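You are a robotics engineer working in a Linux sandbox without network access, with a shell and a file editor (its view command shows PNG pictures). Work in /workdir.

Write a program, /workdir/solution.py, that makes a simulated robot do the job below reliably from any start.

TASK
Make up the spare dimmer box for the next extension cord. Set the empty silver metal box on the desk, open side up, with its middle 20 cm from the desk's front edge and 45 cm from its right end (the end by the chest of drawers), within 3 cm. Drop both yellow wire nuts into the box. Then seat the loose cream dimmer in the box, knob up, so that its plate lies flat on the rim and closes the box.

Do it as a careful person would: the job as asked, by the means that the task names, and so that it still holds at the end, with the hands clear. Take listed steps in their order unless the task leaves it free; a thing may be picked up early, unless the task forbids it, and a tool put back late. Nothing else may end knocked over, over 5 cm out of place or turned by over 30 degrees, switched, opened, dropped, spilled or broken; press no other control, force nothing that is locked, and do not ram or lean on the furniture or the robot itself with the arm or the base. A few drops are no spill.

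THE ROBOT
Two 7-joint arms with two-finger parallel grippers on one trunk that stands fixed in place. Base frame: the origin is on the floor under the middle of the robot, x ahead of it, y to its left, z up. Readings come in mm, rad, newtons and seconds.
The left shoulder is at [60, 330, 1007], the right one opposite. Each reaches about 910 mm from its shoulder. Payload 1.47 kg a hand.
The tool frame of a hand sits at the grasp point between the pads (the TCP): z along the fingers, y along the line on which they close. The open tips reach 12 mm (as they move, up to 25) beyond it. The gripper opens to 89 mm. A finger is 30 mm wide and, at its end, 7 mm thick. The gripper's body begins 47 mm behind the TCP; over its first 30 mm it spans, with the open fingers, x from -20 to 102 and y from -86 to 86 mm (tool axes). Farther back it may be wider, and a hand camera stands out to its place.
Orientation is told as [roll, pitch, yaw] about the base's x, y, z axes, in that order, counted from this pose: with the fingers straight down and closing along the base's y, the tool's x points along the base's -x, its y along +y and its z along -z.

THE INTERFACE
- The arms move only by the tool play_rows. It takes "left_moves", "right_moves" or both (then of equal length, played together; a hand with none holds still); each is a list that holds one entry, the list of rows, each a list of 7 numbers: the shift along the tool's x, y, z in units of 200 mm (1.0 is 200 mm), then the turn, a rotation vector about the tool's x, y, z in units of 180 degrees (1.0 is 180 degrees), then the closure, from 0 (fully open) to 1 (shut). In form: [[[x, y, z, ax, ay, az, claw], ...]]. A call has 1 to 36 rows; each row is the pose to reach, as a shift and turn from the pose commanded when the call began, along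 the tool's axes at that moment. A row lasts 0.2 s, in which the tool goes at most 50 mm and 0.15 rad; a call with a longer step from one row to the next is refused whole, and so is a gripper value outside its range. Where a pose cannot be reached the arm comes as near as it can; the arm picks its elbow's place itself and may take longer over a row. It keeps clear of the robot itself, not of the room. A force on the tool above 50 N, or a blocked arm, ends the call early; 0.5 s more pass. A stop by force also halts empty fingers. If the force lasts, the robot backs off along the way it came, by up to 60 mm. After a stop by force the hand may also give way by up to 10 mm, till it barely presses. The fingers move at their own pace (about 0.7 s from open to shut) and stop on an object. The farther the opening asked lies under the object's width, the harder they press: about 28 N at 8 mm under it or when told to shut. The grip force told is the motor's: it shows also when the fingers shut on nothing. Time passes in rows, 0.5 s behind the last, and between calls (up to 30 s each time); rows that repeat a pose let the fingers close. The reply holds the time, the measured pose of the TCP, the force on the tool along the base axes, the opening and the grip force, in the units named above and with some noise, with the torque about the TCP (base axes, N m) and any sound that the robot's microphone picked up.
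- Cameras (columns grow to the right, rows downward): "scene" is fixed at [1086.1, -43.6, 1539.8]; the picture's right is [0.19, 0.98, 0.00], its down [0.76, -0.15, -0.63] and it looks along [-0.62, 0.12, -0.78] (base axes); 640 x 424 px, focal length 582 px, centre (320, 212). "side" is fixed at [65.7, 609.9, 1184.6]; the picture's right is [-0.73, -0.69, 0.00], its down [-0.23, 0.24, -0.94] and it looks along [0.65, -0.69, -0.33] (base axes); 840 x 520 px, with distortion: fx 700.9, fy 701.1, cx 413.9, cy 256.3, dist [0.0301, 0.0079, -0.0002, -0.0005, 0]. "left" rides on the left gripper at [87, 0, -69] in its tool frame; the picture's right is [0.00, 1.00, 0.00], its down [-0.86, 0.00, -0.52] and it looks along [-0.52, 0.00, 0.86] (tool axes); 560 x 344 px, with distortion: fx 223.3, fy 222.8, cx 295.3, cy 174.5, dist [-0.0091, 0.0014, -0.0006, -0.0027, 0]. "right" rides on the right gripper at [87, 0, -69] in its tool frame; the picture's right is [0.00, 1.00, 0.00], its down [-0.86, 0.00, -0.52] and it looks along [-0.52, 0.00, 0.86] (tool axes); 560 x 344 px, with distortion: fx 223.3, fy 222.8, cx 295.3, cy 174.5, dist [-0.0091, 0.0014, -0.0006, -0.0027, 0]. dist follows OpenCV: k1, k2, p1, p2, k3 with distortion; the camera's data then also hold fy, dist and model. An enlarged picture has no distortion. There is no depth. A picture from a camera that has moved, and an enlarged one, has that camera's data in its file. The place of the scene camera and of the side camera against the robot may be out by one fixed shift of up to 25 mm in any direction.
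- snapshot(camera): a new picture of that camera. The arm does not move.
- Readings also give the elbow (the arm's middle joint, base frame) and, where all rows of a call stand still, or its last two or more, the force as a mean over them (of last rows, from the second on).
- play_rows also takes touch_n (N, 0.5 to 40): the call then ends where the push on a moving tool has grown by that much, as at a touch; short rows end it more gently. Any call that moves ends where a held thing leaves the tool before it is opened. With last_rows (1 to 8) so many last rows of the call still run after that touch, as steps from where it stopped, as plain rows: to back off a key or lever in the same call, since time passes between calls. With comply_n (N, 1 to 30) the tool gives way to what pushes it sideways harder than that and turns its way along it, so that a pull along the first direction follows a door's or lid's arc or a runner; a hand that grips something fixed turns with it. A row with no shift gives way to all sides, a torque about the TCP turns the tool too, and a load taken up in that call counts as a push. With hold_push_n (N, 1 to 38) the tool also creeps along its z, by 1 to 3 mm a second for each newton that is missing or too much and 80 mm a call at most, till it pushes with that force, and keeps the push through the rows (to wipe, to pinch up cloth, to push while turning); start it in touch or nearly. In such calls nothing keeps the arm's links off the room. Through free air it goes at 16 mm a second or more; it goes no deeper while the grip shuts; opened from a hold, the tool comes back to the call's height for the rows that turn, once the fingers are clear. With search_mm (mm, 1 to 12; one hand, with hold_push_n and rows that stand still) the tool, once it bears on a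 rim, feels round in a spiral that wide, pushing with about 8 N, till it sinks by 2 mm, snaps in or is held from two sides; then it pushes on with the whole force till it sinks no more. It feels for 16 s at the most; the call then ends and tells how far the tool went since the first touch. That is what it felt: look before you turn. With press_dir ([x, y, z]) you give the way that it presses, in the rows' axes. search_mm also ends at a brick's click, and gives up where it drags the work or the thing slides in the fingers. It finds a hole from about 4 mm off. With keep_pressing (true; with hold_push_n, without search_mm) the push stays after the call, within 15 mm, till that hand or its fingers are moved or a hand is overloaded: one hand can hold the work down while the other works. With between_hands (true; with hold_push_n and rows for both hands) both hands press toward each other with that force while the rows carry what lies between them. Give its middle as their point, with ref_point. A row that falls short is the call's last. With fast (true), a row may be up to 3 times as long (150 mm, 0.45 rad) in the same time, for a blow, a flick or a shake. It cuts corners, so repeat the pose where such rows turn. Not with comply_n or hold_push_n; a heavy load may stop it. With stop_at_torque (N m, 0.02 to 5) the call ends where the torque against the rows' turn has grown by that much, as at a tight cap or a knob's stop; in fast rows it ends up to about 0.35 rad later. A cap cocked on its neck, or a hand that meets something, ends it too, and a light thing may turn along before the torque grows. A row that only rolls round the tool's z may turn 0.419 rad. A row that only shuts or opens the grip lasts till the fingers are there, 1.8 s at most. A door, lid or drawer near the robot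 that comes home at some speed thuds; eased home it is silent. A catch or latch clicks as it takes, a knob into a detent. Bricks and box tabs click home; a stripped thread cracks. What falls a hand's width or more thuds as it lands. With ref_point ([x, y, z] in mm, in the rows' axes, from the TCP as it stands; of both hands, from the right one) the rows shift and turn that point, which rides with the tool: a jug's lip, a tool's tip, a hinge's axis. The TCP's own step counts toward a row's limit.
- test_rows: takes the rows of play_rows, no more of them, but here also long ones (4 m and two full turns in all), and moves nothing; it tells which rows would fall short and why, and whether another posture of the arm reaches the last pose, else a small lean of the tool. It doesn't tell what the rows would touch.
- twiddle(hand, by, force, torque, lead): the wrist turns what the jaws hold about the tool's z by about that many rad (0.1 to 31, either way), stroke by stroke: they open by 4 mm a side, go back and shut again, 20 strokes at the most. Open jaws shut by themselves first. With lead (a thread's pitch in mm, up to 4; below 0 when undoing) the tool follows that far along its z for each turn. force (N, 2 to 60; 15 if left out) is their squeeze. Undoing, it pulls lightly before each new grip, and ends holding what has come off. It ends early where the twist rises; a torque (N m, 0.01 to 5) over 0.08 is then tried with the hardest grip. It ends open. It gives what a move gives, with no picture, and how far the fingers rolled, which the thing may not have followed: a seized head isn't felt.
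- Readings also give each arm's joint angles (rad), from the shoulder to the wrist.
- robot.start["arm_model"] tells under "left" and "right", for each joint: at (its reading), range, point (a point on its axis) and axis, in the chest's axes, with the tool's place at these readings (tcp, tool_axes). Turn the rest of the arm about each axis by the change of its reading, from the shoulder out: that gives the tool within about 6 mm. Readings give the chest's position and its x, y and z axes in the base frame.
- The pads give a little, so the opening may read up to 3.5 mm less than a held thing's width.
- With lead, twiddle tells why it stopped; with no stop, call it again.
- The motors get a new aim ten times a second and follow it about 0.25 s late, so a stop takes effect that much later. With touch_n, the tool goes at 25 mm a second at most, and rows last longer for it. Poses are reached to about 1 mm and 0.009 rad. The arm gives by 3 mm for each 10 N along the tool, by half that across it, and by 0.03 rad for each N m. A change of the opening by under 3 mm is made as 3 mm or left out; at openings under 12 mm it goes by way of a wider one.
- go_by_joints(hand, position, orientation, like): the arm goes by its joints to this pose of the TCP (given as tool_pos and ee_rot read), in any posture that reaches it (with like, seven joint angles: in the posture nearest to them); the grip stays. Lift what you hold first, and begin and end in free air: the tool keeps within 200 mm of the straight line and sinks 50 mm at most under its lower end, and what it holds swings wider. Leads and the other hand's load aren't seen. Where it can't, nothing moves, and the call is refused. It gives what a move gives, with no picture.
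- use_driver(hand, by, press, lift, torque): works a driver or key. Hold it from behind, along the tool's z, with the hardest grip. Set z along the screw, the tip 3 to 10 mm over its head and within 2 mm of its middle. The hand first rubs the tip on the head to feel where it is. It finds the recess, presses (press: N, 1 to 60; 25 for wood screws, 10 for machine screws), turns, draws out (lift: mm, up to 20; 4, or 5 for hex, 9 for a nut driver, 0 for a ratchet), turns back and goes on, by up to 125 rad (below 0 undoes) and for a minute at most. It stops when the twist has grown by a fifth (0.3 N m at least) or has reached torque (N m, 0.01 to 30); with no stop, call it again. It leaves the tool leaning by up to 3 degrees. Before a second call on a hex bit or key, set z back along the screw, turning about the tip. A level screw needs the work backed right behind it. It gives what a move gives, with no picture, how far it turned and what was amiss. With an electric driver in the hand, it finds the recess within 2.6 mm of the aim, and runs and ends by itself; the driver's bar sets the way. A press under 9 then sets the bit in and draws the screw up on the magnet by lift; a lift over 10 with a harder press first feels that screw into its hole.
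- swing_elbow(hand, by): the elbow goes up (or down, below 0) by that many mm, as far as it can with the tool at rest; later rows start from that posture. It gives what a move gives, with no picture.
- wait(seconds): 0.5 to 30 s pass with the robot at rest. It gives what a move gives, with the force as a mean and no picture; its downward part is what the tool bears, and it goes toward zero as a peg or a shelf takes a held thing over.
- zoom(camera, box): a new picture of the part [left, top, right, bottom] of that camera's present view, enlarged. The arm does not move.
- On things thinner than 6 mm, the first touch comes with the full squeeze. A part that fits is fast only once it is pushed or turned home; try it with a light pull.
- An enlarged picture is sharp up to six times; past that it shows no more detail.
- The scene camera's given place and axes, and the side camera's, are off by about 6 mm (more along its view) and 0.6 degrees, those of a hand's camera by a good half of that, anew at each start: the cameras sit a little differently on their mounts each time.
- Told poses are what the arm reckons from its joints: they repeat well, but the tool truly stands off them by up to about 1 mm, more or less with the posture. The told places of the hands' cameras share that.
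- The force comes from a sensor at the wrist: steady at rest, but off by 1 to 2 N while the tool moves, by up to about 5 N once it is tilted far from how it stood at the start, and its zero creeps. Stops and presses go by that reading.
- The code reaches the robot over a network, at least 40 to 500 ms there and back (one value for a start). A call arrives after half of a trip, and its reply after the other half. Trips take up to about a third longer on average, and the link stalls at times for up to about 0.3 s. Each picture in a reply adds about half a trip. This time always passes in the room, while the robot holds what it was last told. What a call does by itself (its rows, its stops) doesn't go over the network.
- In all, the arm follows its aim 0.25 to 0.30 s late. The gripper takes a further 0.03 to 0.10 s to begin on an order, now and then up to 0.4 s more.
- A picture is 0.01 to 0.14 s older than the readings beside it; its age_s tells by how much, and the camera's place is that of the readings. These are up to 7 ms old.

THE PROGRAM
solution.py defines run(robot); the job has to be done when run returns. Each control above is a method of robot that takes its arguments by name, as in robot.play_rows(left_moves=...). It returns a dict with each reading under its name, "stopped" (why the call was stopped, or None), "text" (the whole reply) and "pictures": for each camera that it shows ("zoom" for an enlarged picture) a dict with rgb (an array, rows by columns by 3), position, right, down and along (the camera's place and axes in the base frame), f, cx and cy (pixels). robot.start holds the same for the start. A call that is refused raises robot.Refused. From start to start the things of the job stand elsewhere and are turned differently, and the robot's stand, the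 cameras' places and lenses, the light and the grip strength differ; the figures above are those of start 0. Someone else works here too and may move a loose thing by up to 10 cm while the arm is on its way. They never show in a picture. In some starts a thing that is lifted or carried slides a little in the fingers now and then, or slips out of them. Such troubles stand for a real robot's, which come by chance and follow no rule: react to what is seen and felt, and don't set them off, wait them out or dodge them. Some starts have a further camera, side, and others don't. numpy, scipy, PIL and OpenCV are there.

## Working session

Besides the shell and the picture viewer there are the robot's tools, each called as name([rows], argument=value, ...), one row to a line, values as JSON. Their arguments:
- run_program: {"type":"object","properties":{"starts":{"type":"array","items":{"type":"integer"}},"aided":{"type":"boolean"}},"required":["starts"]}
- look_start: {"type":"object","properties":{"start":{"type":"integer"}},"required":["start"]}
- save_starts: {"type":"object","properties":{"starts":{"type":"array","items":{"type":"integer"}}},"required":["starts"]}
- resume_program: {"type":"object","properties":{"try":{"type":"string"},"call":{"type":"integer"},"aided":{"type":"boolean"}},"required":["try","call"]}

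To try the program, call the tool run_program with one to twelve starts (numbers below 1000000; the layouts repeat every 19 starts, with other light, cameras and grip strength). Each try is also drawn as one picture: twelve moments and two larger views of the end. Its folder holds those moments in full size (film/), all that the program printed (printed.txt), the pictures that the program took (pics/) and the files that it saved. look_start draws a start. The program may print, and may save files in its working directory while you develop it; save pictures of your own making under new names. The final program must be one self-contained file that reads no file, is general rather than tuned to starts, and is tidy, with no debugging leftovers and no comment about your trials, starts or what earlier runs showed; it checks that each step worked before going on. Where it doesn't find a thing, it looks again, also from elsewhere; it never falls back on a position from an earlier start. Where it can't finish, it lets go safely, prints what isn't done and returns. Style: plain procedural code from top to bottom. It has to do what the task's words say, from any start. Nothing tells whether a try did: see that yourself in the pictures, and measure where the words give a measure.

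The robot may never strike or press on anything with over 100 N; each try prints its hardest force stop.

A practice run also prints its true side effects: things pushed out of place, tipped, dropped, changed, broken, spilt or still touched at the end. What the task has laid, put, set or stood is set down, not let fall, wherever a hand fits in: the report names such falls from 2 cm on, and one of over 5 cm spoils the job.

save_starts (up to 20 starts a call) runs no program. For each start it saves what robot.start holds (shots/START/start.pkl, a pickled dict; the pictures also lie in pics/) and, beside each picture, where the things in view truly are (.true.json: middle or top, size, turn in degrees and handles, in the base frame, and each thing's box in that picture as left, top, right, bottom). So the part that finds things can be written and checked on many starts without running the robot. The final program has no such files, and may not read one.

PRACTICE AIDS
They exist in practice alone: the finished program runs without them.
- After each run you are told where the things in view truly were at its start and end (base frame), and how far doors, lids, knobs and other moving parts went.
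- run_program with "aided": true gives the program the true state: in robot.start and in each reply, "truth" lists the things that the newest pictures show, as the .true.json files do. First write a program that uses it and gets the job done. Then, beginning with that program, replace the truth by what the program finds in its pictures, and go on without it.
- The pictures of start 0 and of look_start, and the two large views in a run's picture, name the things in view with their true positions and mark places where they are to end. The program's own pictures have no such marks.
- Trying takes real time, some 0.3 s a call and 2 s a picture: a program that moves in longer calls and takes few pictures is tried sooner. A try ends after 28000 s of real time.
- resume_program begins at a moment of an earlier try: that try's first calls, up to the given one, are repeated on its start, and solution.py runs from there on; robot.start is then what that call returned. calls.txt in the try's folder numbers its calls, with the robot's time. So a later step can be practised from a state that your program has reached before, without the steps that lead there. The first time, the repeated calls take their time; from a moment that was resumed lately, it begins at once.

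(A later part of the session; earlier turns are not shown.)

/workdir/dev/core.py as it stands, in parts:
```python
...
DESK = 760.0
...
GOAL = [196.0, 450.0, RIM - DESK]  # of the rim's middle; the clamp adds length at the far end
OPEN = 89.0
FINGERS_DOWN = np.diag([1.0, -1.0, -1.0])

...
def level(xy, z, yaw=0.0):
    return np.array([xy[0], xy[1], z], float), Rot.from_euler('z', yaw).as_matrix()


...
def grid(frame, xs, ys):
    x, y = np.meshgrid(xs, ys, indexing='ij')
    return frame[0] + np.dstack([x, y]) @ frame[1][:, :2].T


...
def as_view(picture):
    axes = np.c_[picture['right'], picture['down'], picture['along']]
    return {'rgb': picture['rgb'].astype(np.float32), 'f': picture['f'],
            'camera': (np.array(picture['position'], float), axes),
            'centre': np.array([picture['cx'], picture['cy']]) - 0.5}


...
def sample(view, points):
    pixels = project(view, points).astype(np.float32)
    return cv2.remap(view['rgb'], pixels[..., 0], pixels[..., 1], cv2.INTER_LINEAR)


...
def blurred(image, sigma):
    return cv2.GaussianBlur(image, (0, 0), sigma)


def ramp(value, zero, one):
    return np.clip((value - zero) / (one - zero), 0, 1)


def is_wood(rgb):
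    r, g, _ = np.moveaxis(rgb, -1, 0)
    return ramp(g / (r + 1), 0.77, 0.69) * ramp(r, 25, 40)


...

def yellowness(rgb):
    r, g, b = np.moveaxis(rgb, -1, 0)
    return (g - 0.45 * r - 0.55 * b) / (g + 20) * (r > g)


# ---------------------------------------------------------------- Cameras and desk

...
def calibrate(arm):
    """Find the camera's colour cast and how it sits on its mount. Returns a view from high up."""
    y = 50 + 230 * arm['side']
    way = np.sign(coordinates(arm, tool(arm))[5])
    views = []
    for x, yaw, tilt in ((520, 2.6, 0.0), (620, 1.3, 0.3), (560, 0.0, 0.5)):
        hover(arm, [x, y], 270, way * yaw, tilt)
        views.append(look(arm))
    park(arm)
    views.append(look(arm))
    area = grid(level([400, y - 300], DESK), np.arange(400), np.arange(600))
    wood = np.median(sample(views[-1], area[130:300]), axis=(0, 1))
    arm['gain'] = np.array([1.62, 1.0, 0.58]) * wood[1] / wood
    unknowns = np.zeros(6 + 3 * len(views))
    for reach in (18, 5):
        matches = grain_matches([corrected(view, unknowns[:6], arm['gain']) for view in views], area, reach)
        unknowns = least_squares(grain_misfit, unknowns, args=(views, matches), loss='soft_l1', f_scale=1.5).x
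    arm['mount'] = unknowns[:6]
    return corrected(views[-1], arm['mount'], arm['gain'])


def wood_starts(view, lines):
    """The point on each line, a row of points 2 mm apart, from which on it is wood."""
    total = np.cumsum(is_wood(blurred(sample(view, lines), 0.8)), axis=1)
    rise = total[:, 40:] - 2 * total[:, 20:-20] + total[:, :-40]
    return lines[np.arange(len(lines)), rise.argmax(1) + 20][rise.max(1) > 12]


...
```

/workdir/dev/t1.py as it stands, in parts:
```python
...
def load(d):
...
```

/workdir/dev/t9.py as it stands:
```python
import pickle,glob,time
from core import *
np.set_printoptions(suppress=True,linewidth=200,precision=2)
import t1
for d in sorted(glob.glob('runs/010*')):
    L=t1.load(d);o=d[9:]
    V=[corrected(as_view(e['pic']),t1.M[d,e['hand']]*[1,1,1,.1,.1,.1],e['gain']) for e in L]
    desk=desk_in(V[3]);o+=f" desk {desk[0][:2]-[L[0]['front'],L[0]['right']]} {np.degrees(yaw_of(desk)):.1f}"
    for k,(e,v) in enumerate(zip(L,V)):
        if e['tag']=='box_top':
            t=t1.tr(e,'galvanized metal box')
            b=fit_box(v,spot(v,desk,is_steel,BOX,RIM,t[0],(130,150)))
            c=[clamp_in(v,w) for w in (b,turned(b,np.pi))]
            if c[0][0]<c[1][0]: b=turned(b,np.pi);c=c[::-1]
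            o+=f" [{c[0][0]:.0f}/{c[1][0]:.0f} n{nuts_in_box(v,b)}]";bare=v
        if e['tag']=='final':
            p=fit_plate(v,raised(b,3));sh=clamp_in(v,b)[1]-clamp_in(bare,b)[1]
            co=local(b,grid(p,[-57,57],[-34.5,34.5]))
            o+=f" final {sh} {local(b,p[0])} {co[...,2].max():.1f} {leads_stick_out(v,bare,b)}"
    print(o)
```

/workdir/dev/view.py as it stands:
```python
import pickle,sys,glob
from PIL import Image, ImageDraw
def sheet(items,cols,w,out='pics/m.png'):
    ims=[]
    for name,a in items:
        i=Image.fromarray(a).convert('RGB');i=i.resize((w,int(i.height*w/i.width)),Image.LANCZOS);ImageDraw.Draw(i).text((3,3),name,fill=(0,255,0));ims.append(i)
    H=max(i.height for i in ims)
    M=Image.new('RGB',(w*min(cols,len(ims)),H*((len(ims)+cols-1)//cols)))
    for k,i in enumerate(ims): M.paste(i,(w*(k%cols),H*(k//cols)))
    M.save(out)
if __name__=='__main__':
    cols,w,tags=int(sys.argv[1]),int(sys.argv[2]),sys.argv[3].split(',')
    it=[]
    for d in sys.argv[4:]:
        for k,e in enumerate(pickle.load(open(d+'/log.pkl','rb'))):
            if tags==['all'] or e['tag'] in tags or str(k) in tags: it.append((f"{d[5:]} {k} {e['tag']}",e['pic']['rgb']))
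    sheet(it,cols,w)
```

View /workdir/pics/m.png

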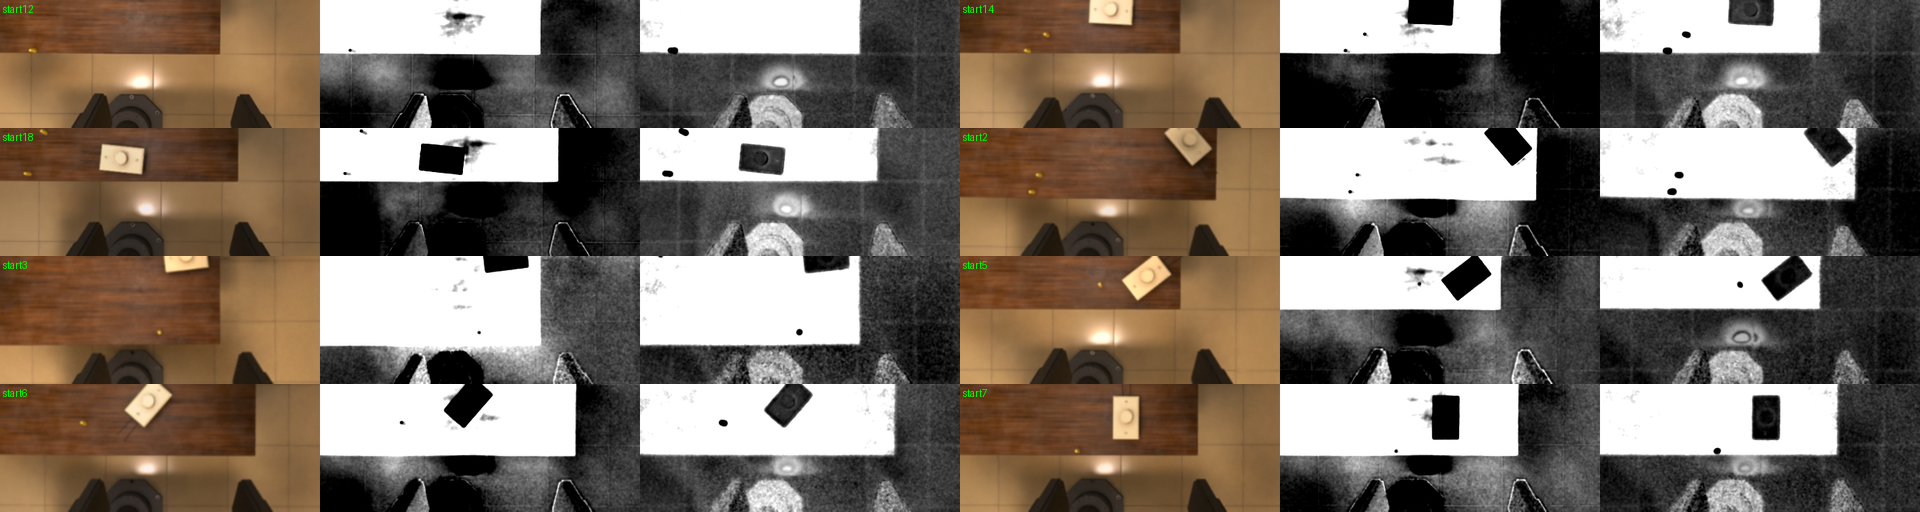

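```bash
cd /workdir && python3 - <<'E'
s=open('dev/core.py').read()
old=s[s.index('def yellowness'):s.index('# ---------------------------------------------------------------- Cameras and desk')]
s=s.replace(old,'')
s=s.replace('''def is_wood(rgb):
    r, g, _ = np.moveaxis(rgb, -1, 0)
    return ramp(g / (r + 1), 0.77, 0.69) * ramp(r, 25, 40)
''',old+'''def is_wood(rgb):
    return ramp(yellowness(rgb), 0.02, -0.01) * ramp(rgb[..., 0] - rgb[..., 2], 15, 30)
''')
open('dev/core.py','w').write(s)
E
python3 dev/t9.py; cat > dev/t11.py <<'E'
import pickle,glob,time
from core import *
np.set_printoptions(suppress=True,linewidth=200,precision=3)
import t1
R=[]
for d in sorted(glob.glob('runs/010*')):
    L=t1.load(d)
    for k,y in((3,-180),(7,280)):
        e=L[k];v=as_view(e['pic'])
        c=blurred(sample(v,grid(level([400,y-300],DESK),np.arange(400),np.arange(600))[130:300]),3).reshape(-1,3)
        a=np.median(c,0);s=c[:,2]/c[:,0];b=np.median(c[s<np.median(s)],0)
        fl=np.median(np.r_[v['rgb'][215:280,10:90].reshape(-1,3)],0)
        R.append(np.r_[a/a[1],b/b[1],fl/fl[1],fl/fl[1]/(a/a[1]),fl/fl[1]/(b/b[1]),fl/fl[1]*e['gain'],e['gain']])
R=np.array(R)[:,[i for i in range(21) if i%3!=1]];print(R.mean(0));print(R.std(0)/R.mean(0))
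E
python3 dev/t11.py
```

```text
start12 desk [0. 2.] 0.0 [113/26 n0] [153/32 n0] [151/33 n1] [143/34 n2] [150/42 n2] final [0.5 0.5 0. ] [-0.84  0.32  4.27] 4.6 False
start14 desk [2. 2.] 0.0 [118/24 n0] [139/16 n0] [138/17 n1] [169/62 n2] [143/65 n2] final [0. 0. 0.] [-2.13 -0.04  4.32] 5.0 False
start18 desk [0. 4.] 0.0 [155/22 n0] [158/31 n0] [161/32 n1] [147/30 n2] [154/66 n2] final [0. 0. 0.] [ 0.08 -0.52  4.37] 4.8 False
start2 desk [-1.8   4.02] -0.6 [153/31 n0] [169/39 n0] [140/28 n1] [136/26 n2] [136/29 n2] final [0.  0.5 0. ] [-6.13  0.86  3.39] 3.9 False
start3 desk [0. 2.] 0.0 [127/22 n0] [155/21 n0] [161/19 n1] [136/45 n2] [132/51 n2] final [ 0.51 -0.49  0.  ] [-3.02 -4.19  3.06] 4.0 False
[1.47 0.64 1.56 0.57 1.23 0.66 0.84 1.03 0.79 1.17 1.31 0.64 1.06 0.97]
[0.03 0.03 0.03 0.04 0.04 0.04 0.02 0.02 0.01 0.03 0.02 0.03 0.03 0.03]Traceback (most recent call last):
  File "/workdir/dev/t9.py", line 8, in <module>
    desk=desk_in(V[3]);o+=f" desk {desk[0][:2]-[L[0]['front'],L[0]['right']]} {np.degrees(yaw_of(desk)):.1f}"
                                   ~~~~^^^
TypeError: 'NoneType' object is not subscriptable
```

```bash
cd /workdir && python3 - <<'E'
s=open('dev/core.py').read()
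s=s.replace('''    """The point on each line, a row of points 2 mm apart, from which on it is wood."""
    total = np.cumsum(is_wood(blurred(sample(view, lines), 0.8)), axis=1)
    rise = total[:, 40:] - 2 * total[:, 20:-20] + total[:, :-40]
    return lines[np.arange(len(lines)), rise.argmax(1) + 20][rise.max(1) > 12]
''','''    """The point on each line, a row of points, at which its first stretch of wood begins."""
    total = np.cumsum(is_wood(blurred(sample(view, lines), 0.8)) > 0.35, axis=1)
    stretch = total[:, 10:] - total[:, :-10] == 10
    return lines[np.arange(len(lines)), stretch.argmax(1)][stretch.any(1) & ~stretch[:, 0]]
''')
s=s.replace('''    wood = np.median(sample(views[-1], area[130:300]), axis=(0, 1))
    arm['gain'] = np.array([1.62, 1.0, 0.58]) * wood[1] / wood
''','''    colours = blurred(sample(views[-1], area[130:300]), 3).reshape(-1, 3) + 1
    glare = colours[:, 2] / colours[:, 0]
    wood = np.median(colours[glare <= np.median(glare)], axis=0)
    arm['gain'] = WOOD * wood[1] / wood
''')
s=s.replace('''OPEN = 89.0
''','''WOOD = np.array([1.61, 1.0, 0.57])  # the desk's red, green and blue, to which pictures are balanced
OPEN = 89.0
''')
open('dev/core.py','w').write(s)
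E
python3 dev/t9.py; cat dev/core.py dev/hooks.py > solution.py
```

```text
start12 desk [-2.56  2.01] -0.4 [113/26 n0] [153/32 n0] [151/33 n1] [143/34 n2] [150/42 n2] final [0.5 0.5 0. ] [-0.84  0.32  4.27] 4.6 False
start14 desk [0. 2.] 0.0 [118/24 n0] [139/16 n0] [138/17 n1] [169/62 n2] [143/65 n2] final [0. 0. 0.] [-2.13 -0.04  4.32] 5.0 False
start18 desk [0. 2.] 0.0 [155/22 n0] [158/31 n0] [161/32 n1] [147/30 n2] [154/66 n2] final [0. 0. 0.] [ 0.08 -0.52  4.37] 4.8 False
start2 desk [-2.32  4.03] -0.6 [153/31 n0] [169/39 n0] [140/28 n1] [136/26 n2] [136/29 n2] final [0.  0.5 0. ] [-6.13  0.86  3.39] 3.9 False
start3 desk [0. 2.] 0.0 [127/22 n0] [155/21 n0] [161/19 n1] [136/45 n2] [132/51 n2] final [ 0.51 -0.49  0.  ] [-3.02 -4.19  3.06] 4.0 False
start5 desk [2. 2.] 0.0 [181/28 n0] [164/20 n0] [163/18 n1] [157/39 n2] [158/53 n2] final [-0.5  0.   0. ] [-3.07  0.41  3.32] 4.0 False
start6 desk [0. 4.] 0.0 [167/22 n0] [151/29 n0] [152/33 n1] [166/69 n2] [162/71 n2] final [-0.  -0.5  0. ] [-0.99 -0.59  3.47] 4.9 False
start7 desk [0. 4.] 0.0 [146/26 n0] [140/27 n0] [155/17 n1] [147/54 n2] [153/58 n2] final [0. 0. 0.] [-1.35  0.    3.64] 4.1 False
```

run_program(starts=[0,4,8,11], aided=true)

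```text
start 0: the program crashed; ended at 3 s after 2 calls; force stops 0; side effects: none; picture: runs/012_start0/film.png
truly, at the start (base frame, mm): galvanized metal box middle [682.0, 225.0, 780.0], turned -90.0 degrees; desk front strip top [600.0, 450.0, 760.0], turned -90.0 degrees; yellow wire nut middle [677.0, 327.0, 769.0], turned -146.0 degrees; yellow wire nut middle [467.0, -262.0, 769.0], turned 0.0 degrees; cream dimmer middle [652.0, -223.0, 773.0], turned -171.0 degrees; clamp strap middle [682.0, 166.0, 785.0], slid to 0.1 (shut 2.0, open 0.0); cream dimmer knob middle [652.0, -223.0, 794.0], turned to 0.0 degrees (shut 0.0, open 300.0); spare dimmer lead middle [722.0, -201.0, 762.0]; spare dimmer lead middle [725.0, -222.0, 762.0]
truly, at the end (base frame, mm): galvanized metal box middle [682.0, 225.0, 780.0], turned -90.0 degrees; desk front strip top [600.0, 450.0, 760.0], turned -90.0 degrees; yellow wire nut middle [677.0, 327.0, 769.0], turned -146.0 degrees; yellow wire nut middle [467.0, -262.0, 769.0], turned 0.0 degrees; cream dimmer middle [652.0, -223.0, 773.0], turned -171.0 degrees; first plate screw middle [611.0, -230.0, 786.0], turned to -0.0 degrees (shut 1080.0, open 0.0); cream dimmer knob middle [652.0, -223.0, 794.0], turned to 0.0 degrees (shut 0.0, open 300.0); second plate screw middle [693.0, -217.0, 786.0], turned to -0.0 degrees (shut 1080.0, open 0.0); spare dimmer lead middle [722.0, -201.0, 762.0]; spare dimmer lead middle [725.0, -222.0, 762.0]; short screwdriver middle [790.0, -168.0, 769.0], turned -82.0 degrees; electrical tape roll middle [810.0, -340.0, 769.0], turned -90.0 degrees; clamp strap middle [682.0, 166.0, 785.0], slid to 0.1 (shut 2.0, open 0.0); string light wire middle [898.0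, -55.0, 766.0]; string light bundle middle [846.0, 38.0, 782.0], turned -78.0 degrees
truly, parts that move: clamp strap slides from 2 (shut) to 0 (open) mm: 0.1 at the start, 0.1 to 0.1 on the way, 0.1 at the end; cream dimmer knob turns from 0 (shut) to 300 (open) degrees: 0 at the start, 0 to 0 on the way, 0 at the end; first plate screw turns from 1080 (shut) to 0 (open) degrees: -0 at the start, -0 to -0 on the way, -0 at the end; second plate screw turns from 1080 (shut) to 0 (open) degrees: -0 at the start, -0 to -0 on the way, -0 at the end
Traceback (most recent call last):
  File "solution.py", line 934, in run
    _run(robot)
    ~~~~^^^^^^^
  File "solution.py", line 896, in run
    make_up_box(arms, todo)
    ~~~~~~~~~~~^^^^^^^^^^^^
  File "solution.py", line 850, in make_up_box
    desk = find_desk(right, calibrate(right))
                            ~~~~~~~~~^^^^^^^
  File "solution.py", line 316, in calibrate
    views.append(look(arm))
                 ~~~~^^^^^
  File "solution.py", line 929, in look
    _LOG.append(dict(tag=tag, hand=arm['name'], pic=arm['reply']['pictures']['zoom'], mount=arm['mount'], gain=arm['gain'], truth=T, tool=tool(arm)))
                                                                                                                                          ~~~~^^^^^
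  File "solution.py", line 106, in tool
    axes = Rot.from_euler('xyz', reply[name + '_ee_rot']).as_matrix() @ np.diag([-1.0, 1.0, -1.0])
                                 ~~~~~^^^^^^^^^^^^^^^^^^
KeyError: 'right_ee_rot'

start 4: the program crashed; ended at 3 s after 2 calls; force stops 0; side effects: none; picture: runs/012_start4/film.png
truly, at the start (base frame, mm): galvanized metal box middle [640.0, 383.0, 780.0], turned -90.0 degrees; desk front strip top [600.0, 350.0, 760.0], turned -90.0 degrees; yellow wire nut middle [517.0, -41.0, 769.0], turned 115.0 degrees; yellow wire nut middle [504.0, -3.0, 769.0], turned -40.0 degrees; cream dimmer middle [657.0, -375.0, 773.0], turned 6.0 degrees; clamp strap middle [640.0, 324.0, 785.0], slid to 0.1 (shut 2.0, open 0.0)
truly, at the end (base frame, mm): galvanized metal box middle [640.0, 383.0, 780.0], turned -90.0 degrees; desk front strip top [600.0, 350.0, 760.0], turned -90.0 degrees; yellow wire nut middle [517.0, -41.0, 769.0], turned 115.0 degrees; yellow wire nut middle [504.0, -3.0, 769.0], turned -40.0 degrees; cream dimmer middle [657.0, -375.0, 773.0], turned 6.0 degrees; cream dimmer knob middle [657.0, -375.0, 794.0], turned to 0.0 degrees (shut 0.0, open 300.0); second plate screw middle [616.0, -380.0, 786.0], turned to -0.0 degrees (shut 1080.0, open 0.0); spare dimmer lead middle [583.0, -373.0, 762.0]; spare dimmer lead middle [586.0, -394.0, 762.0]; short screwdriver middle [790.0, -268.0, 769.0], turned -82.0 degrees; string light bundle middle [846.0, -62.0, 782.0], turned -78.0 degrees; electrical tape roll middle [810.0, -440.0, 769.0], turned -90.0 degrees; string light wire middle [898.0, -155.0, 766.0]; clamp strap middle [640.0, 324.0, 785.0], slid to 0.1 (shut 2.0, open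 0.0); string light bundle middle [926.0, -72.0, 782.0], turned -84.0 degrees
truly, parts that move: clamp strap slides from 2 (shut) to 0 (open) mm: 0.1 at the start, 0.1 to 0.1 on the way, 0.1 at the end; cream dimmer knob turns from 0 (shut) to 300 (open) degrees: 0 at the start, 0 to 0 on the way, 0 at the end; second plate screw turns from 1080 (shut) to 0 (open) degrees: -0 at the start, -0 to -0 on the way, -0 at the end
Traceback (most recent call last):
  File "solution.py", line 934, in run
    _run(robot)
    ~~~~^^^^^^^
  File "solution.py", line 896, in run
    make_up_box(arms, todo)
    ~~~~~~~~~~~^^^^^^^^^^^^
  File "solution.py", line 850, in make_up_box
    desk = find_desk(right, calibrate(right))
                            ~~~~~~~~~^^^^^^^
  File "solution.py", line 316, in calibrate
    views.append(look(arm))
                 ~~~~^^^^^
  File "solution.py", line 929, in look
    _LOG.append(dict(tag=tag, hand=arm['name'], pic=arm['reply']['pictures']['zoom'], mount=arm['mount'], gain=arm['gain'], truth=T, tool=tool(arm)))
                                                                                                                                          ~~~~^^^^^
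  File "solution.py", line 106, in tool
    axes = Rot.from_euler('xyz', reply[name + '_ee_rot']).as_matrix() @ np.diag([-1.0, 1.0, -1.0])
                                 ~~~~~^^^^^^^^^^^^^^^^^^
KeyError: 'right_ee_rot'

start 8: the program crashed; ended at 2 s after 2 calls; force stops 0; side effects: none; picture: runs/012_start8/film.png
truly, at the start (base frame, mm): galvanized metal box middle [655.0, 365.0, 780.0], turned -90.0 degrees; desk front strip top [600.0, 350.0, 760.0], turned -90.0 degrees; yellow wire nut middle [493.0, 258.0, 769.0], turned 133.0 degrees; yellow wire nut middle [470.0, -170.0, 769.0], turned 26.0 degrees; cream dimmer middle [669.0, -278.0, 773.0], turned -4.0 degrees; spare dimmer lead middle [597.0, -263.0, 762.0]; spare dimmer lead middle [596.0, -284.0, 762.0]; cream dimmer knob middle [669.0, -278.0, 794.0], turned to 0.0 degrees (shut 0.0, open 300.0); clamp strap middle [655.0, 306.0, 785.0], slid to 0.1 (shut 2.0, open 0.0)
truly, at the end (base frame, mm): galvanized metal box middle [655.0, 365.0, 780.0], turned -90.0 degrees; desk front strip top [600.0, 350.0, 760.0], turned -90.0 degrees; yellow wire nut middle [493.0, 258.0, 769.0], turned 133.0 degrees; yellow wire nut middle [470.0, -170.0, 769.0], turned 26.0 degrees; cream dimmer middle [669.0, -278.0, 773.0], turned -4.0 degrees; second plate screw middle [628.0, -276.0, 786.0], turned to -0.0 degrees (shut 1080.0, open 0.0); cream dimmer knob middle [669.0, -278.0, 794.0], turned to 0.0 degrees (shut 0.0, open 300.0); spare dimmer lead middle [597.0, -263.0, 762.0]; spare dimmer lead middle [596.0, -284.0, 762.0]; short screwdriver middle [790.0, -268.0, 769.0], turned -82.0 degrees; string light bundle middle [846.0, -62.0, 782.0], turned -78.0 degrees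; electrical tape roll middle [810.0, -440.0, 769.0], turned -90.0 degrees; string light wire middle [898.0, -155.0, 766.0]; clamp strap middle [655.0, 306.0, 785.0], slid to 0.1 (shut 2.0, open 0.0); string light bundle middle [926.0, -72.0, 782.0], turned -84.0 degrees
truly, parts that move: cream dimmer knob turns from 0 (shut) to 300 (open) degrees: 0 at the start, 0 to 0 on the way, 0 at the end; clamp strap slides from 2 (shut) to 0 (open) mm: 0.1 at the start, 0.1 to 0.1 on the way, 0.1 at the end; second plate screw turns from 1080 (shut) to 0 (open) degrees: -0 at the start, -0 to -0 on the way, -0 at the end
Traceback (most recent call last):
  File "solution.py", line 934, in run
    _run(robot)
    ~~~~^^^^^^^
  File "solution.py", line 896, in run
    make_up_box(arms, todo)
    ~~~~~~~~~~~^^^^^^^^^^^^
  File "solution.py", line 850, in make_up_box
    desk = find_desk(right, calibrate(right))
                            ~~~~~~~~~^^^^^^^
  File "solution.py", line 316, in calibrate
    views.append(look(arm))
                 ~~~~^^^^^
  File "solution.py", line 929, in look
    _LOG.append(dict(tag=tag, hand=arm['name'], pic=arm['reply']['pictures']['zoom'], mount=arm['mount'], gain=arm['gain'], truth=T, tool=tool(arm)))
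                                                                                                                                          ~~~~^^^^^
  File "solution.py", line 106, in tool
    axes = Rot.from_euler('xyz', reply[name + '_ee_rot']).as_matrix() @ np.diag([-1.0, 1.0, -1.0])
                                 ~~~~~^^^^^^^^^^^^^^^^^^
KeyError: 'right_ee_rot'

start 11: the program crashed; ended at 2 s after 2 calls; force stops 0; side effects: none; picture: runs/012_start11/film.png
truly, at the start (base frame, mm): galvanized metal box middle [619.0, 401.0, 780.0], turned -90.0 degrees; desk front strip top [600.0, 450.0, 760.0], turned -90.0 degrees; yellow wire nut middle [644.0, 202.0, 769.0], turned 49.0 degrees; yellow wire nut middle [700.0, -231.0, 769.0], turned 54.0 degrees; cream dimmer middle [515.0, -204.0, 773.0], turned 111.0 degrees; first plate screw middle [500.0, -165.0, 786.0], turned to -0.0 degrees (shut 1080.0, open 0.0); cream dimmer knob middle [515.0, -204.0, 794.0], turned to 0.0 degrees (shut 0.0, open 300.0); second plate screw middle [530.0, -243.0, 786.0], turned to -0.0 degrees (shut 1080.0, open 0.0); spare dimmer lead middle [531.0, -276.0, 762.0]; spare dimmer lead middle [551.0, -268.0, 762.0]; near clamp screw middle [608.0, 342.0, 787.0], turned to -0.0 degrees (shut 720.0, open 0.0); clamp strap middle [619.0, 342.0, 785.0], slid to 0.1 (shut 2.0, open 0.0); far clamp screw middle [631.0, 342.0, 787.0], turned to -0.0 degrees (shut 720.0, open 0.0); short screwdriver middle [790.0, -168.0, 769.0], turned -82.0 degrees
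truly, at the end (base frame, mm): galvanized metal box middle [619.0, 401.0, 780.0], turned -90.0 degrees; desk front strip top [600.0, 450.0, 760.0], turned -90.0 degrees; yellow wire nut middle [644.0, 202.0, 769.0], turned 49.0 degrees; yellow wire nut middle [700.0, -231.0, 769.0], turned 54.0 degrees; cream dimmer middle [515.0, -204.0, 773.0], turned 111.0 degrees; cream dimmer knob middle [515.0, -204.0, 794.0], turned to 0.0 degrees (shut 0.0, open 300.0); second plate screw middle [530.0, -243.0, 786.0], turned to -0.0 degrees (shut 1080.0, open 0.0); first plate screw middle [500.0, -165.0, 786.0], turned to -0.0 degrees (shut 1080.0, open 0.0); spare dimmer lead middle [551.0, -268.0, 762.0]; spare dimmer lead middle [531.0, -276.0, 762.0]; short screwdriver middle [790.0, -168.0, 769.0], turned -82.0 degrees; electrical tape roll middle [810.0, -340.0, 769.0], turned -90.0 degrees; near clamp screw middle [608.0, 342.0, 787.0], turned to -0.0 degrees (shut 720.0, open 0.0); clamp strap middle [619.0, 342.0, 785.0], slid to 0.1 (shut 2.0, open 0.0); far clamp screw middle [631.0, 342.0, 787.0], turned to -0.0 degrees (shut 720.0, open 0.0); string light wire middle [898.0, -55.0, 766.0]
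truly, parts that move: first plate screw turns from 1080 (shut) to 0 (open) degrees: -0 at the start, -0 to -0 on the way, -0 at the end; cream dimmer knob turns from 0 (shut) to 300 (open) degrees: 0 at the start, 0 to 0 on the way, 0 at the end; second plate screw turns from 1080 (shut) to 0 (open) degrees: -0 at the start, -0 to -0 on the way, -0 at the end; near clamp screw turns from 720 (shut) to 0 (open) degrees: -0 at the start, -0 to -0 on the way, -0 at the end; clamp strap slides from 2 (shut) to 0 (open) mm: 0.1 at the start, 0.1 to 0.1 on the way, 0.1 at the end; far clamp screw turns from 720 (shut) to 0 (open) degrees: -0 at the start, -0 to -0 on the way, -0 at the end
Traceback (most recent call last):
  File "solution.py", line 934, in run
    _run(robot)
    ~~~~^^^^^^^
  File "solution.py", line 896, in run
    make_up_box(arms, todo)
    ~~~~~~~~~~~^^^^^^^^^^^^
  File "solution.py", line 850, in make_up_box
    desk = find_desk(right, calibrate(right))
                            ~~~~~~~~~^^^^^^^
  File "solution.py", line 316, in calibrate
    views.append(look(arm))
                 ~~~~^^^^^
  File "solution.py", line 929, in look
    _LOG.append(dict(tag=tag, hand=arm['name'], pic=arm['reply']['pictures']['zoom'], mount=arm['mount'], gain=arm['gain'], truth=T, tool=tool(arm)))
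                                                                                                                                          ~~~~^^^^^
  File "solution.py", line 106, in tool
    axes = Rot.from_euler('xyz', reply[name + '_ee_rot']).as_matrix() @ np.diag([-1.0, 1.0, -1.0])
                                 ~~~~~^^^^^^^^^^^^^^^^^^
KeyError: 'right_ee_rot'
```

```bash
cd /workdir && wc -l dev/core.py dev/hooks.py && sed -n 1,330p dev/core.py
```

```text
  901 dev/core.py
   38 dev/hooks.py
  939 total
"""Make up the spare dimmer box: place the box, drop in both wire nuts, seat the dimmer.

Lengths are in mm and angles in rad, in the base frame. A frame is a pair (point, axes):
  desk    at its front right corner, x away from the robot, y along the front edge
  box     in the middle of its rim, x toward the cable clamp
  dimmer  in the middle of its plate's outline, x away from its two leads
Everything is found with the two hand cameras.
"""
from itertools import combinations, product

import cv2
import numpy as np
from scipy.ndimage import gaussian_filter1d
from scipy.optimize import least_squares
from scipy.spatial.transform import Rotation as Rot
from scipy.stats import siegelslopes

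DESK = 760.0
RIM = DESK + 41
BOX = np.array([56.5, 34.0])       # half the length and width of the rim
PLATE = np.array([57.0, 34.5])     # half the length and width of the dimmer's plate
PLATE_ON_DESK = DESK + 23
PLATE_OVER_RIM = 3.0
LEAD_ROOT = np.array([-23.0, 0.0, -16.0])
GOAL = [196.0, 450.0, RIM - DESK]  # of the rim's middle; the clamp adds length at the far end
WOOD = np.array([1.61, 1.0, 0.57])  # the desk's red, green and blue, to which pictures are balanced
OPEN = 89.0
FINGERS_DOWN = np.diag([1.0, -1.0, -1.0])

# The way that curls the stiff leads into the box, so that the plate doesn't pinch them:
# where their root goes along the box and above its rim, and the plate's tilt in degrees.
TUCK = [(15, 106, 55), (15, 64, 55), (-45, 64, 55), (-60, 59, 55), (-50, 39, 55),
        (-40, 23, 50), (-32, 14, 35), (-26, 7, 20), (-23, 4, 0)]

STEPS = ['set the box in its place', 'drop both wire nuts into the box', 'seat the dimmer']


class GiveUp(Exception):
    """The job can't be finished."""


# ---------------------------------------------------------------- Frames

def level(xy, z, yaw=0.0):
    return np.array([xy[0], xy[1], z], float), Rot.from_euler('z', yaw).as_matrix()


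def shifted(frame, by):
    return frame[0] + frame[1] @ by, frame[1]


def raised(frame, height):
    return frame[0] + [0, 0, height], frame[1]


def turned(frame, yaw=0.0, tilt=0.0, roll=0.0):
    return frame[0], frame[1] @ Rot.from_euler('xyz', [roll, -tilt, yaw]).as_matrix()


def nudged(frame, by):
    """The frame after a small shift and turn; the turn is given as mm on a 50 mm lever."""
    return frame[0] + frame[1] @ by[:3], frame[1] @ Rot.from_rotvec(by[3:] / 50).as_matrix()


def riding(frame, thing, target):
    """Where a frame that is fixed to a thing ends when the thing goes to the target."""
    turn = target[1] @ thing[1].T
    return target[0] + turn @ (frame[0] - thing[0]), turn @ frame[1]


def local(frame, points):
    return (points - frame[0]) @ frame[1]


def yaw_of(frame):
    return np.arctan2(frame[1][1, 0], frame[1][0, 0])


def wrapped(angle):
    return (angle + np.pi) % (2 * np.pi) - np.pi


def apart(a, b):
    return np.hypot(a[0] - b[0], a[1] - b[1])


def grid(frame, xs, ys):
    x, y = np.meshgrid(xs, ys, indexing='ij')
    return frame[0] + np.dstack([x, y]) @ frame[1][:, :2].T


def outside(frame, half, points):
    """How far the points lie outside a rectangle; negative within it."""
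    return (np.abs(local(frame, points)[..., :2]) - half).max(-1)


def on_desk(desk, points, margin=0.0):
    """Which points lie over the part of the desk that the arms can work on."""
    return outside(shifted(desk, [190, 565, 0]), [190, 565], points) < -margin


# ---------------------------------------------------------------- Moving an arm

def tool(arm):
    reply, name = arm['reply'], arm['name']
    axes = Rot.from_euler('xyz', reply[name + '_ee_rot']).as_matrix() @ np.diag([-1.0, 1.0, -1.0])
    return np.array(reply[name + '_tool_pos'], float), axes


def holding(arm):
    return arm['reply'][arm['name'] + '_opening'] > arm['gap'] + 4


def tool_on(frame, depth):
    """The tool frame that points down the frame's z, with the TCP so far past its point."""
    return shifted((frame[0], frame[1] @ FINGERS_DOWN), [0, 0, depth])


def reachable(arm, frame):
    wrist = shifted(frame, [0, 0, -247])[0]
    return np.linalg.norm(wrist - [60, 330 * arm['side'], 1007]) < 706


def coordinates(arm, frame):
    """A tool frame as point, roll, pitch and yaw, the yaw unwound into the last joint's range."""
    last_joint = arm['reply'][arm['name'] + '_joint angles'][6]
    middle = wrapped(yaw_of(tool(arm)) - arm['side'] * last_joint)
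    roll, pitch, yaw = Rot.from_matrix(frame[1] @ FINGERS_DOWN).as_euler('xyz')
    return np.r_[frame[0], roll, pitch, middle + wrapped(yaw - middle)]


def move(arm, *frames, gap=None, step=40.0, **options):
    """Take the tool through the frames and the fingers to the gap. True if the tool arrived."""
    if gap is not None:
        arm['gap'] = gap
    stops = [coordinates(arm, frame) for frame in (tool(arm), *frames)]
    path = []
    for a, b in zip(stops, stops[1:]):
        d = np.abs(b - a)
        count = max(1, np.linalg.norm(d[:3]) / step, np.hypot(d[3] + d[5], d[4]) / 0.125)
        path.extend(np.linspace(a, b, int(np.ceil(count)) + 1)[1:])
    path.append(stops[-1])
    for part in np.array_split(path, np.ceil(len(path) / 24)):
        point, axes = tool(arm)
        turns = Rot.from_matrix(axes.T @ Rot.from_euler('xyz', part[:, 3:]).as_matrix() @ FINGERS_DOWN)
        closure = np.full(len(part), 1 - arm['gap'] / OPEN)
        rows = np.c_[(part[:, :3] - point) @ axes / 200, turns.as_rotvec() / np.pi, closure]
        arm['reply'] = arm['robot'].play_rows(**{arm['name'] + '_moves': [rows.tolist()]}, **options)
        missed = np.abs(coordinates(arm, tool(arm)) - part[-1])
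        if arm['reply']['stopped'] or missed[:3].max() > 6 or np.abs(wrapped(missed[3:])).max() > 0.06:
            return False
    return True


def hover(arm, xy, height, yaw=0.0, tilt=0.4, gap=OPEN):
    """Put the hand's camera straight above a place on the desk."""
    frame = tool_on(turned(level(xy, DESK + height), yaw, tilt), 0)
    return move(arm, shifted(frame, [-87, 0, 69]), gap=gap)


def park(arm):
    if tool(arm)[0][2] < DESK + 330 or arm['side'] * tool(arm)[0][1] < 270:
        hover(arm, [500, 300 * arm['side']], 460, tilt=0.5)


def arm_for(arms, y):
    """The arm on this side of the desk, with the other one out of its way."""
    arm, other = arms if y > 0 else arms[::-1]
    park(other)
    return arm


def let_go(arm, gap=OPEN):
    move(arm, gap=gap)
    move(arm, raised(tool(arm), 55), step=25)


def set_down(arm, height, gap=OPEN):
    """Lower what the hand holds till it stands, about so far down, and leave it there."""
    if holding(arm):
        move(arm, raised(tool(arm), -height - 4), step=3, touch_n=4)
    let_go(arm, gap)


# ---------------------------------------------------------------- Pictures

def as_view(picture):
    axes = np.c_[picture['right'], picture['down'], picture['along']]
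    return {'rgb': picture['rgb'].astype(np.float32), 'f': picture['f'],
            'camera': (np.array(picture['position'], float), axes),
            'centre': np.array([picture['cx'], picture['cy']]) - 0.5}


def corrected(view, mount, gain=1):
    return dict(view, camera=nudged(view['camera'], mount), rgb=view['rgb'] * np.float32(gain))


def project(view, points):
    seen = local(view['camera'], points)
    return seen[..., :2] / np.maximum(seen[..., 2:], 1) * view['f'] + view['centre']


def unproject(view, pixels, z):
    point, axes = view['camera']
    rays = np.c_[(pixels - view['centre']) / view['f'], np.ones(len(pixels))] @ axes.T
    return point + rays * (z - point[2]) / rays[:, 2:]


def sample(view, points):
    pixels = project(view, points).astype(np.float32)
    return cv2.remap(view['rgb'], pixels[..., 0], pixels[..., 1], cv2.INTER_LINEAR)


def look(arm, point=None, radius=None):
    """A new view from the hand's camera: all of it, or enlarged to the radius round a point."""
    size = np.array(arm['lens']['rgb'].shape[1::-1])
    middle = half = size / 2
    if point is not None:
        lens = dict(arm['lens'], camera=riding(arm['lens']['camera'], arm['lens tool'], tool(arm)))
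        half = half * min(1, lens['f'] * radius / local(lens['camera'], point)[2] / half[1])
        middle = np.clip(project(lens, point), half, size - half)
    corners = np.rint(np.r_[middle - half, middle + half]).astype(int).tolist()
    arm['reply'] = arm['robot'].zoom(camera=arm['name'], box=corners)
    return corrected(as_view(arm['reply']['pictures']['zoom']), arm['mount'], arm['gain'])


def blurred(image, sigma):
    return cv2.GaussianBlur(image, (0, 0), sigma)


def ramp(value, zero, one):
    return np.clip((value - zero) / (one - zero), 0, 1)


def yellowness(rgb):
    r, g, b = np.moveaxis(rgb, -1, 0)
    return (g - 0.45 * r - 0.55 * b) / (g + 20) * (r > g)


def is_wood(rgb):
    return ramp(yellowness(rgb), 0.02, -0.01) * ramp(rgb[..., 0] - rgb[..., 2], 15, 30)


def is_steel(rgb):
    r, _, b = np.moveaxis(rgb, -1, 0)
    return ramp(b / (r + 4), 0.62, 0.82)


def is_cream(rgb):
    r, g, b = np.moveaxis(rgb, -1, 0)
    tint = b / (g + 1)
    return ramp(g / (r + 4), 0.72, 0.8) * ramp(g, 50, 90) * ramp(tint, 0.96, 0.88) * ramp(tint, 0.4, 0.55)


def steel_light(rgb):
    return rgb[..., 2]


def cream_light(rgb):
    r, g, b = np.moveaxis(rgb, -1, 0)
    return np.maximum(0, np.minimum(3.3 * (g - b), 4.1 * (g - 0.62 * r)))


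# ---------------------------------------------------------------- Cameras and desk

def grain_matches(views, area, reach):
    """Spots of wood grain that two views share: (view, view, pixels, pixels, weights)."""
    flats = [sample(view, area) for view in views]
    woods = [cv2.erode(is_wood(blurred(flat, 2)), np.ones((11, 11))) > 0 for flat in flats]
    lights = [np.log(flat[..., 0] + 10) for flat in flats]
    grains = [blurred(light, 1.2) - blurred(light, 5) for light in lights]
    matches = []
    for i, j in combinations(range(len(views)), 2):
        found = []
        for r, c in product(range(45, area.shape[0] - 45, 25), range(55, area.shape[1] - 55, 35)):
            patch = np.s_[r - 22:r + 23, c - 32:c + 33]
            if np.mean(woods[i][patch] & woods[j][patch]) < 0.97:
                continue
            around = grains[j][r - 22 - reach:r + 23 + reach, c - 32 - reach:c + 33 + reach]
            score = cv2.matchTemplate(around, grains[i][patch], cv2.TM_CCOEFF_NORMED)
            u, v = np.unravel_index(score.argmax(), score.shape)
            if score[u, v] < 0.6 or min(u, v) == 0 or max(u, v) == 2 * reach:
                continue
            top = score[u - 1:u + 2, v - 1:v + 2].astype(float)
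            cross = (top[0, 2] + top[2, 0] - top[0, 0] - top[2, 2]) / 4
            bend = np.array([[top[:, 1] @ [-1, 2, -1], cross], [cross, top[1] @ [-1, 2, -1]]])
            if np.linalg.eigvalsh(bend)[0] > 1e-4:
                du, dv = np.linalg.solve(2 * bend, [top[2, 1] - top[0, 1], top[1, 2] - top[1, 0]])
                there = area[r, c] + [u + du - reach, v + dv - reach, 0]
                found.append((area[r, c], there, 8 * np.linalg.cholesky(bend).T))
        if found:
            here, there, weights = map(np.array, zip(*found))
            matches.append((i, j, project(views[i], here), project(views[j], there), weights))
    return matches


def grain_misfit(unknowns, views, matches):
    """Residuals for a correction of the camera's mount, followed by the arm's error in each view."""
    mount, errors = unknowns[:6], unknowns[6:].reshape(-1, 3)
    views = [dict(view, camera=shifted(nudged(view['camera'], mount), error))
             for view, error in zip(views, errors)]
    misfit = [mount / [2, 2, 5, 0.2, 0.2, 0.2], errors.ravel() / 0.7]
    for i, j, here, there, weights in matches:
        between = unproject(views[i], here, DESK) - unproject(views[j], there, DESK)
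        misfit.append((weights @ between[:, :2, None]).ravel())
    return np.concatenate(misfit)


def calibrate(arm):
    """Find the camera's colour cast and how it sits on its mount. Returns a view from high up."""
    y = 50 + 230 * arm['side']
    way = np.sign(coordinates(arm, tool(arm))[5])
    views = []
    for x, yaw, tilt in ((520, 2.6, 0.0), (620, 1.3, 0.3), (560, 0.0, 0.5)):
        hover(arm, [x, y], 270, way * yaw, tilt)
        views.append(look(arm))
    park(arm)
    views.append(look(arm))
    area = grid(level([400, y - 300], DESK), np.arange(400), np.arange(600))
    colours = blurred(sample(views[-1], area[130:300]), 3).reshape(-1, 3) + 1
    glare = colours[:, 2] / colours[:, 0]
    wood = np.median(colours[glare <= np.median(glare)], axis=0)
    arm['gain'] = WOOD * wood[1] / wood
    unknowns = np.zeros(6 + 3 * len(views))
    for reach in (18, 5):
        matches = grain_matches([corrected(view, unknowns[:6], arm['gain']) for view in views], area, reach)
        unknowns = least_squares(grain_misfit, unknowns, args=(views, matches), loss='soft_l1', f_scale=1.5).x
    arm['mount'] = unknowns[:6]
    return corrected(views[-1], arm['mount'], arm['gain'])
```

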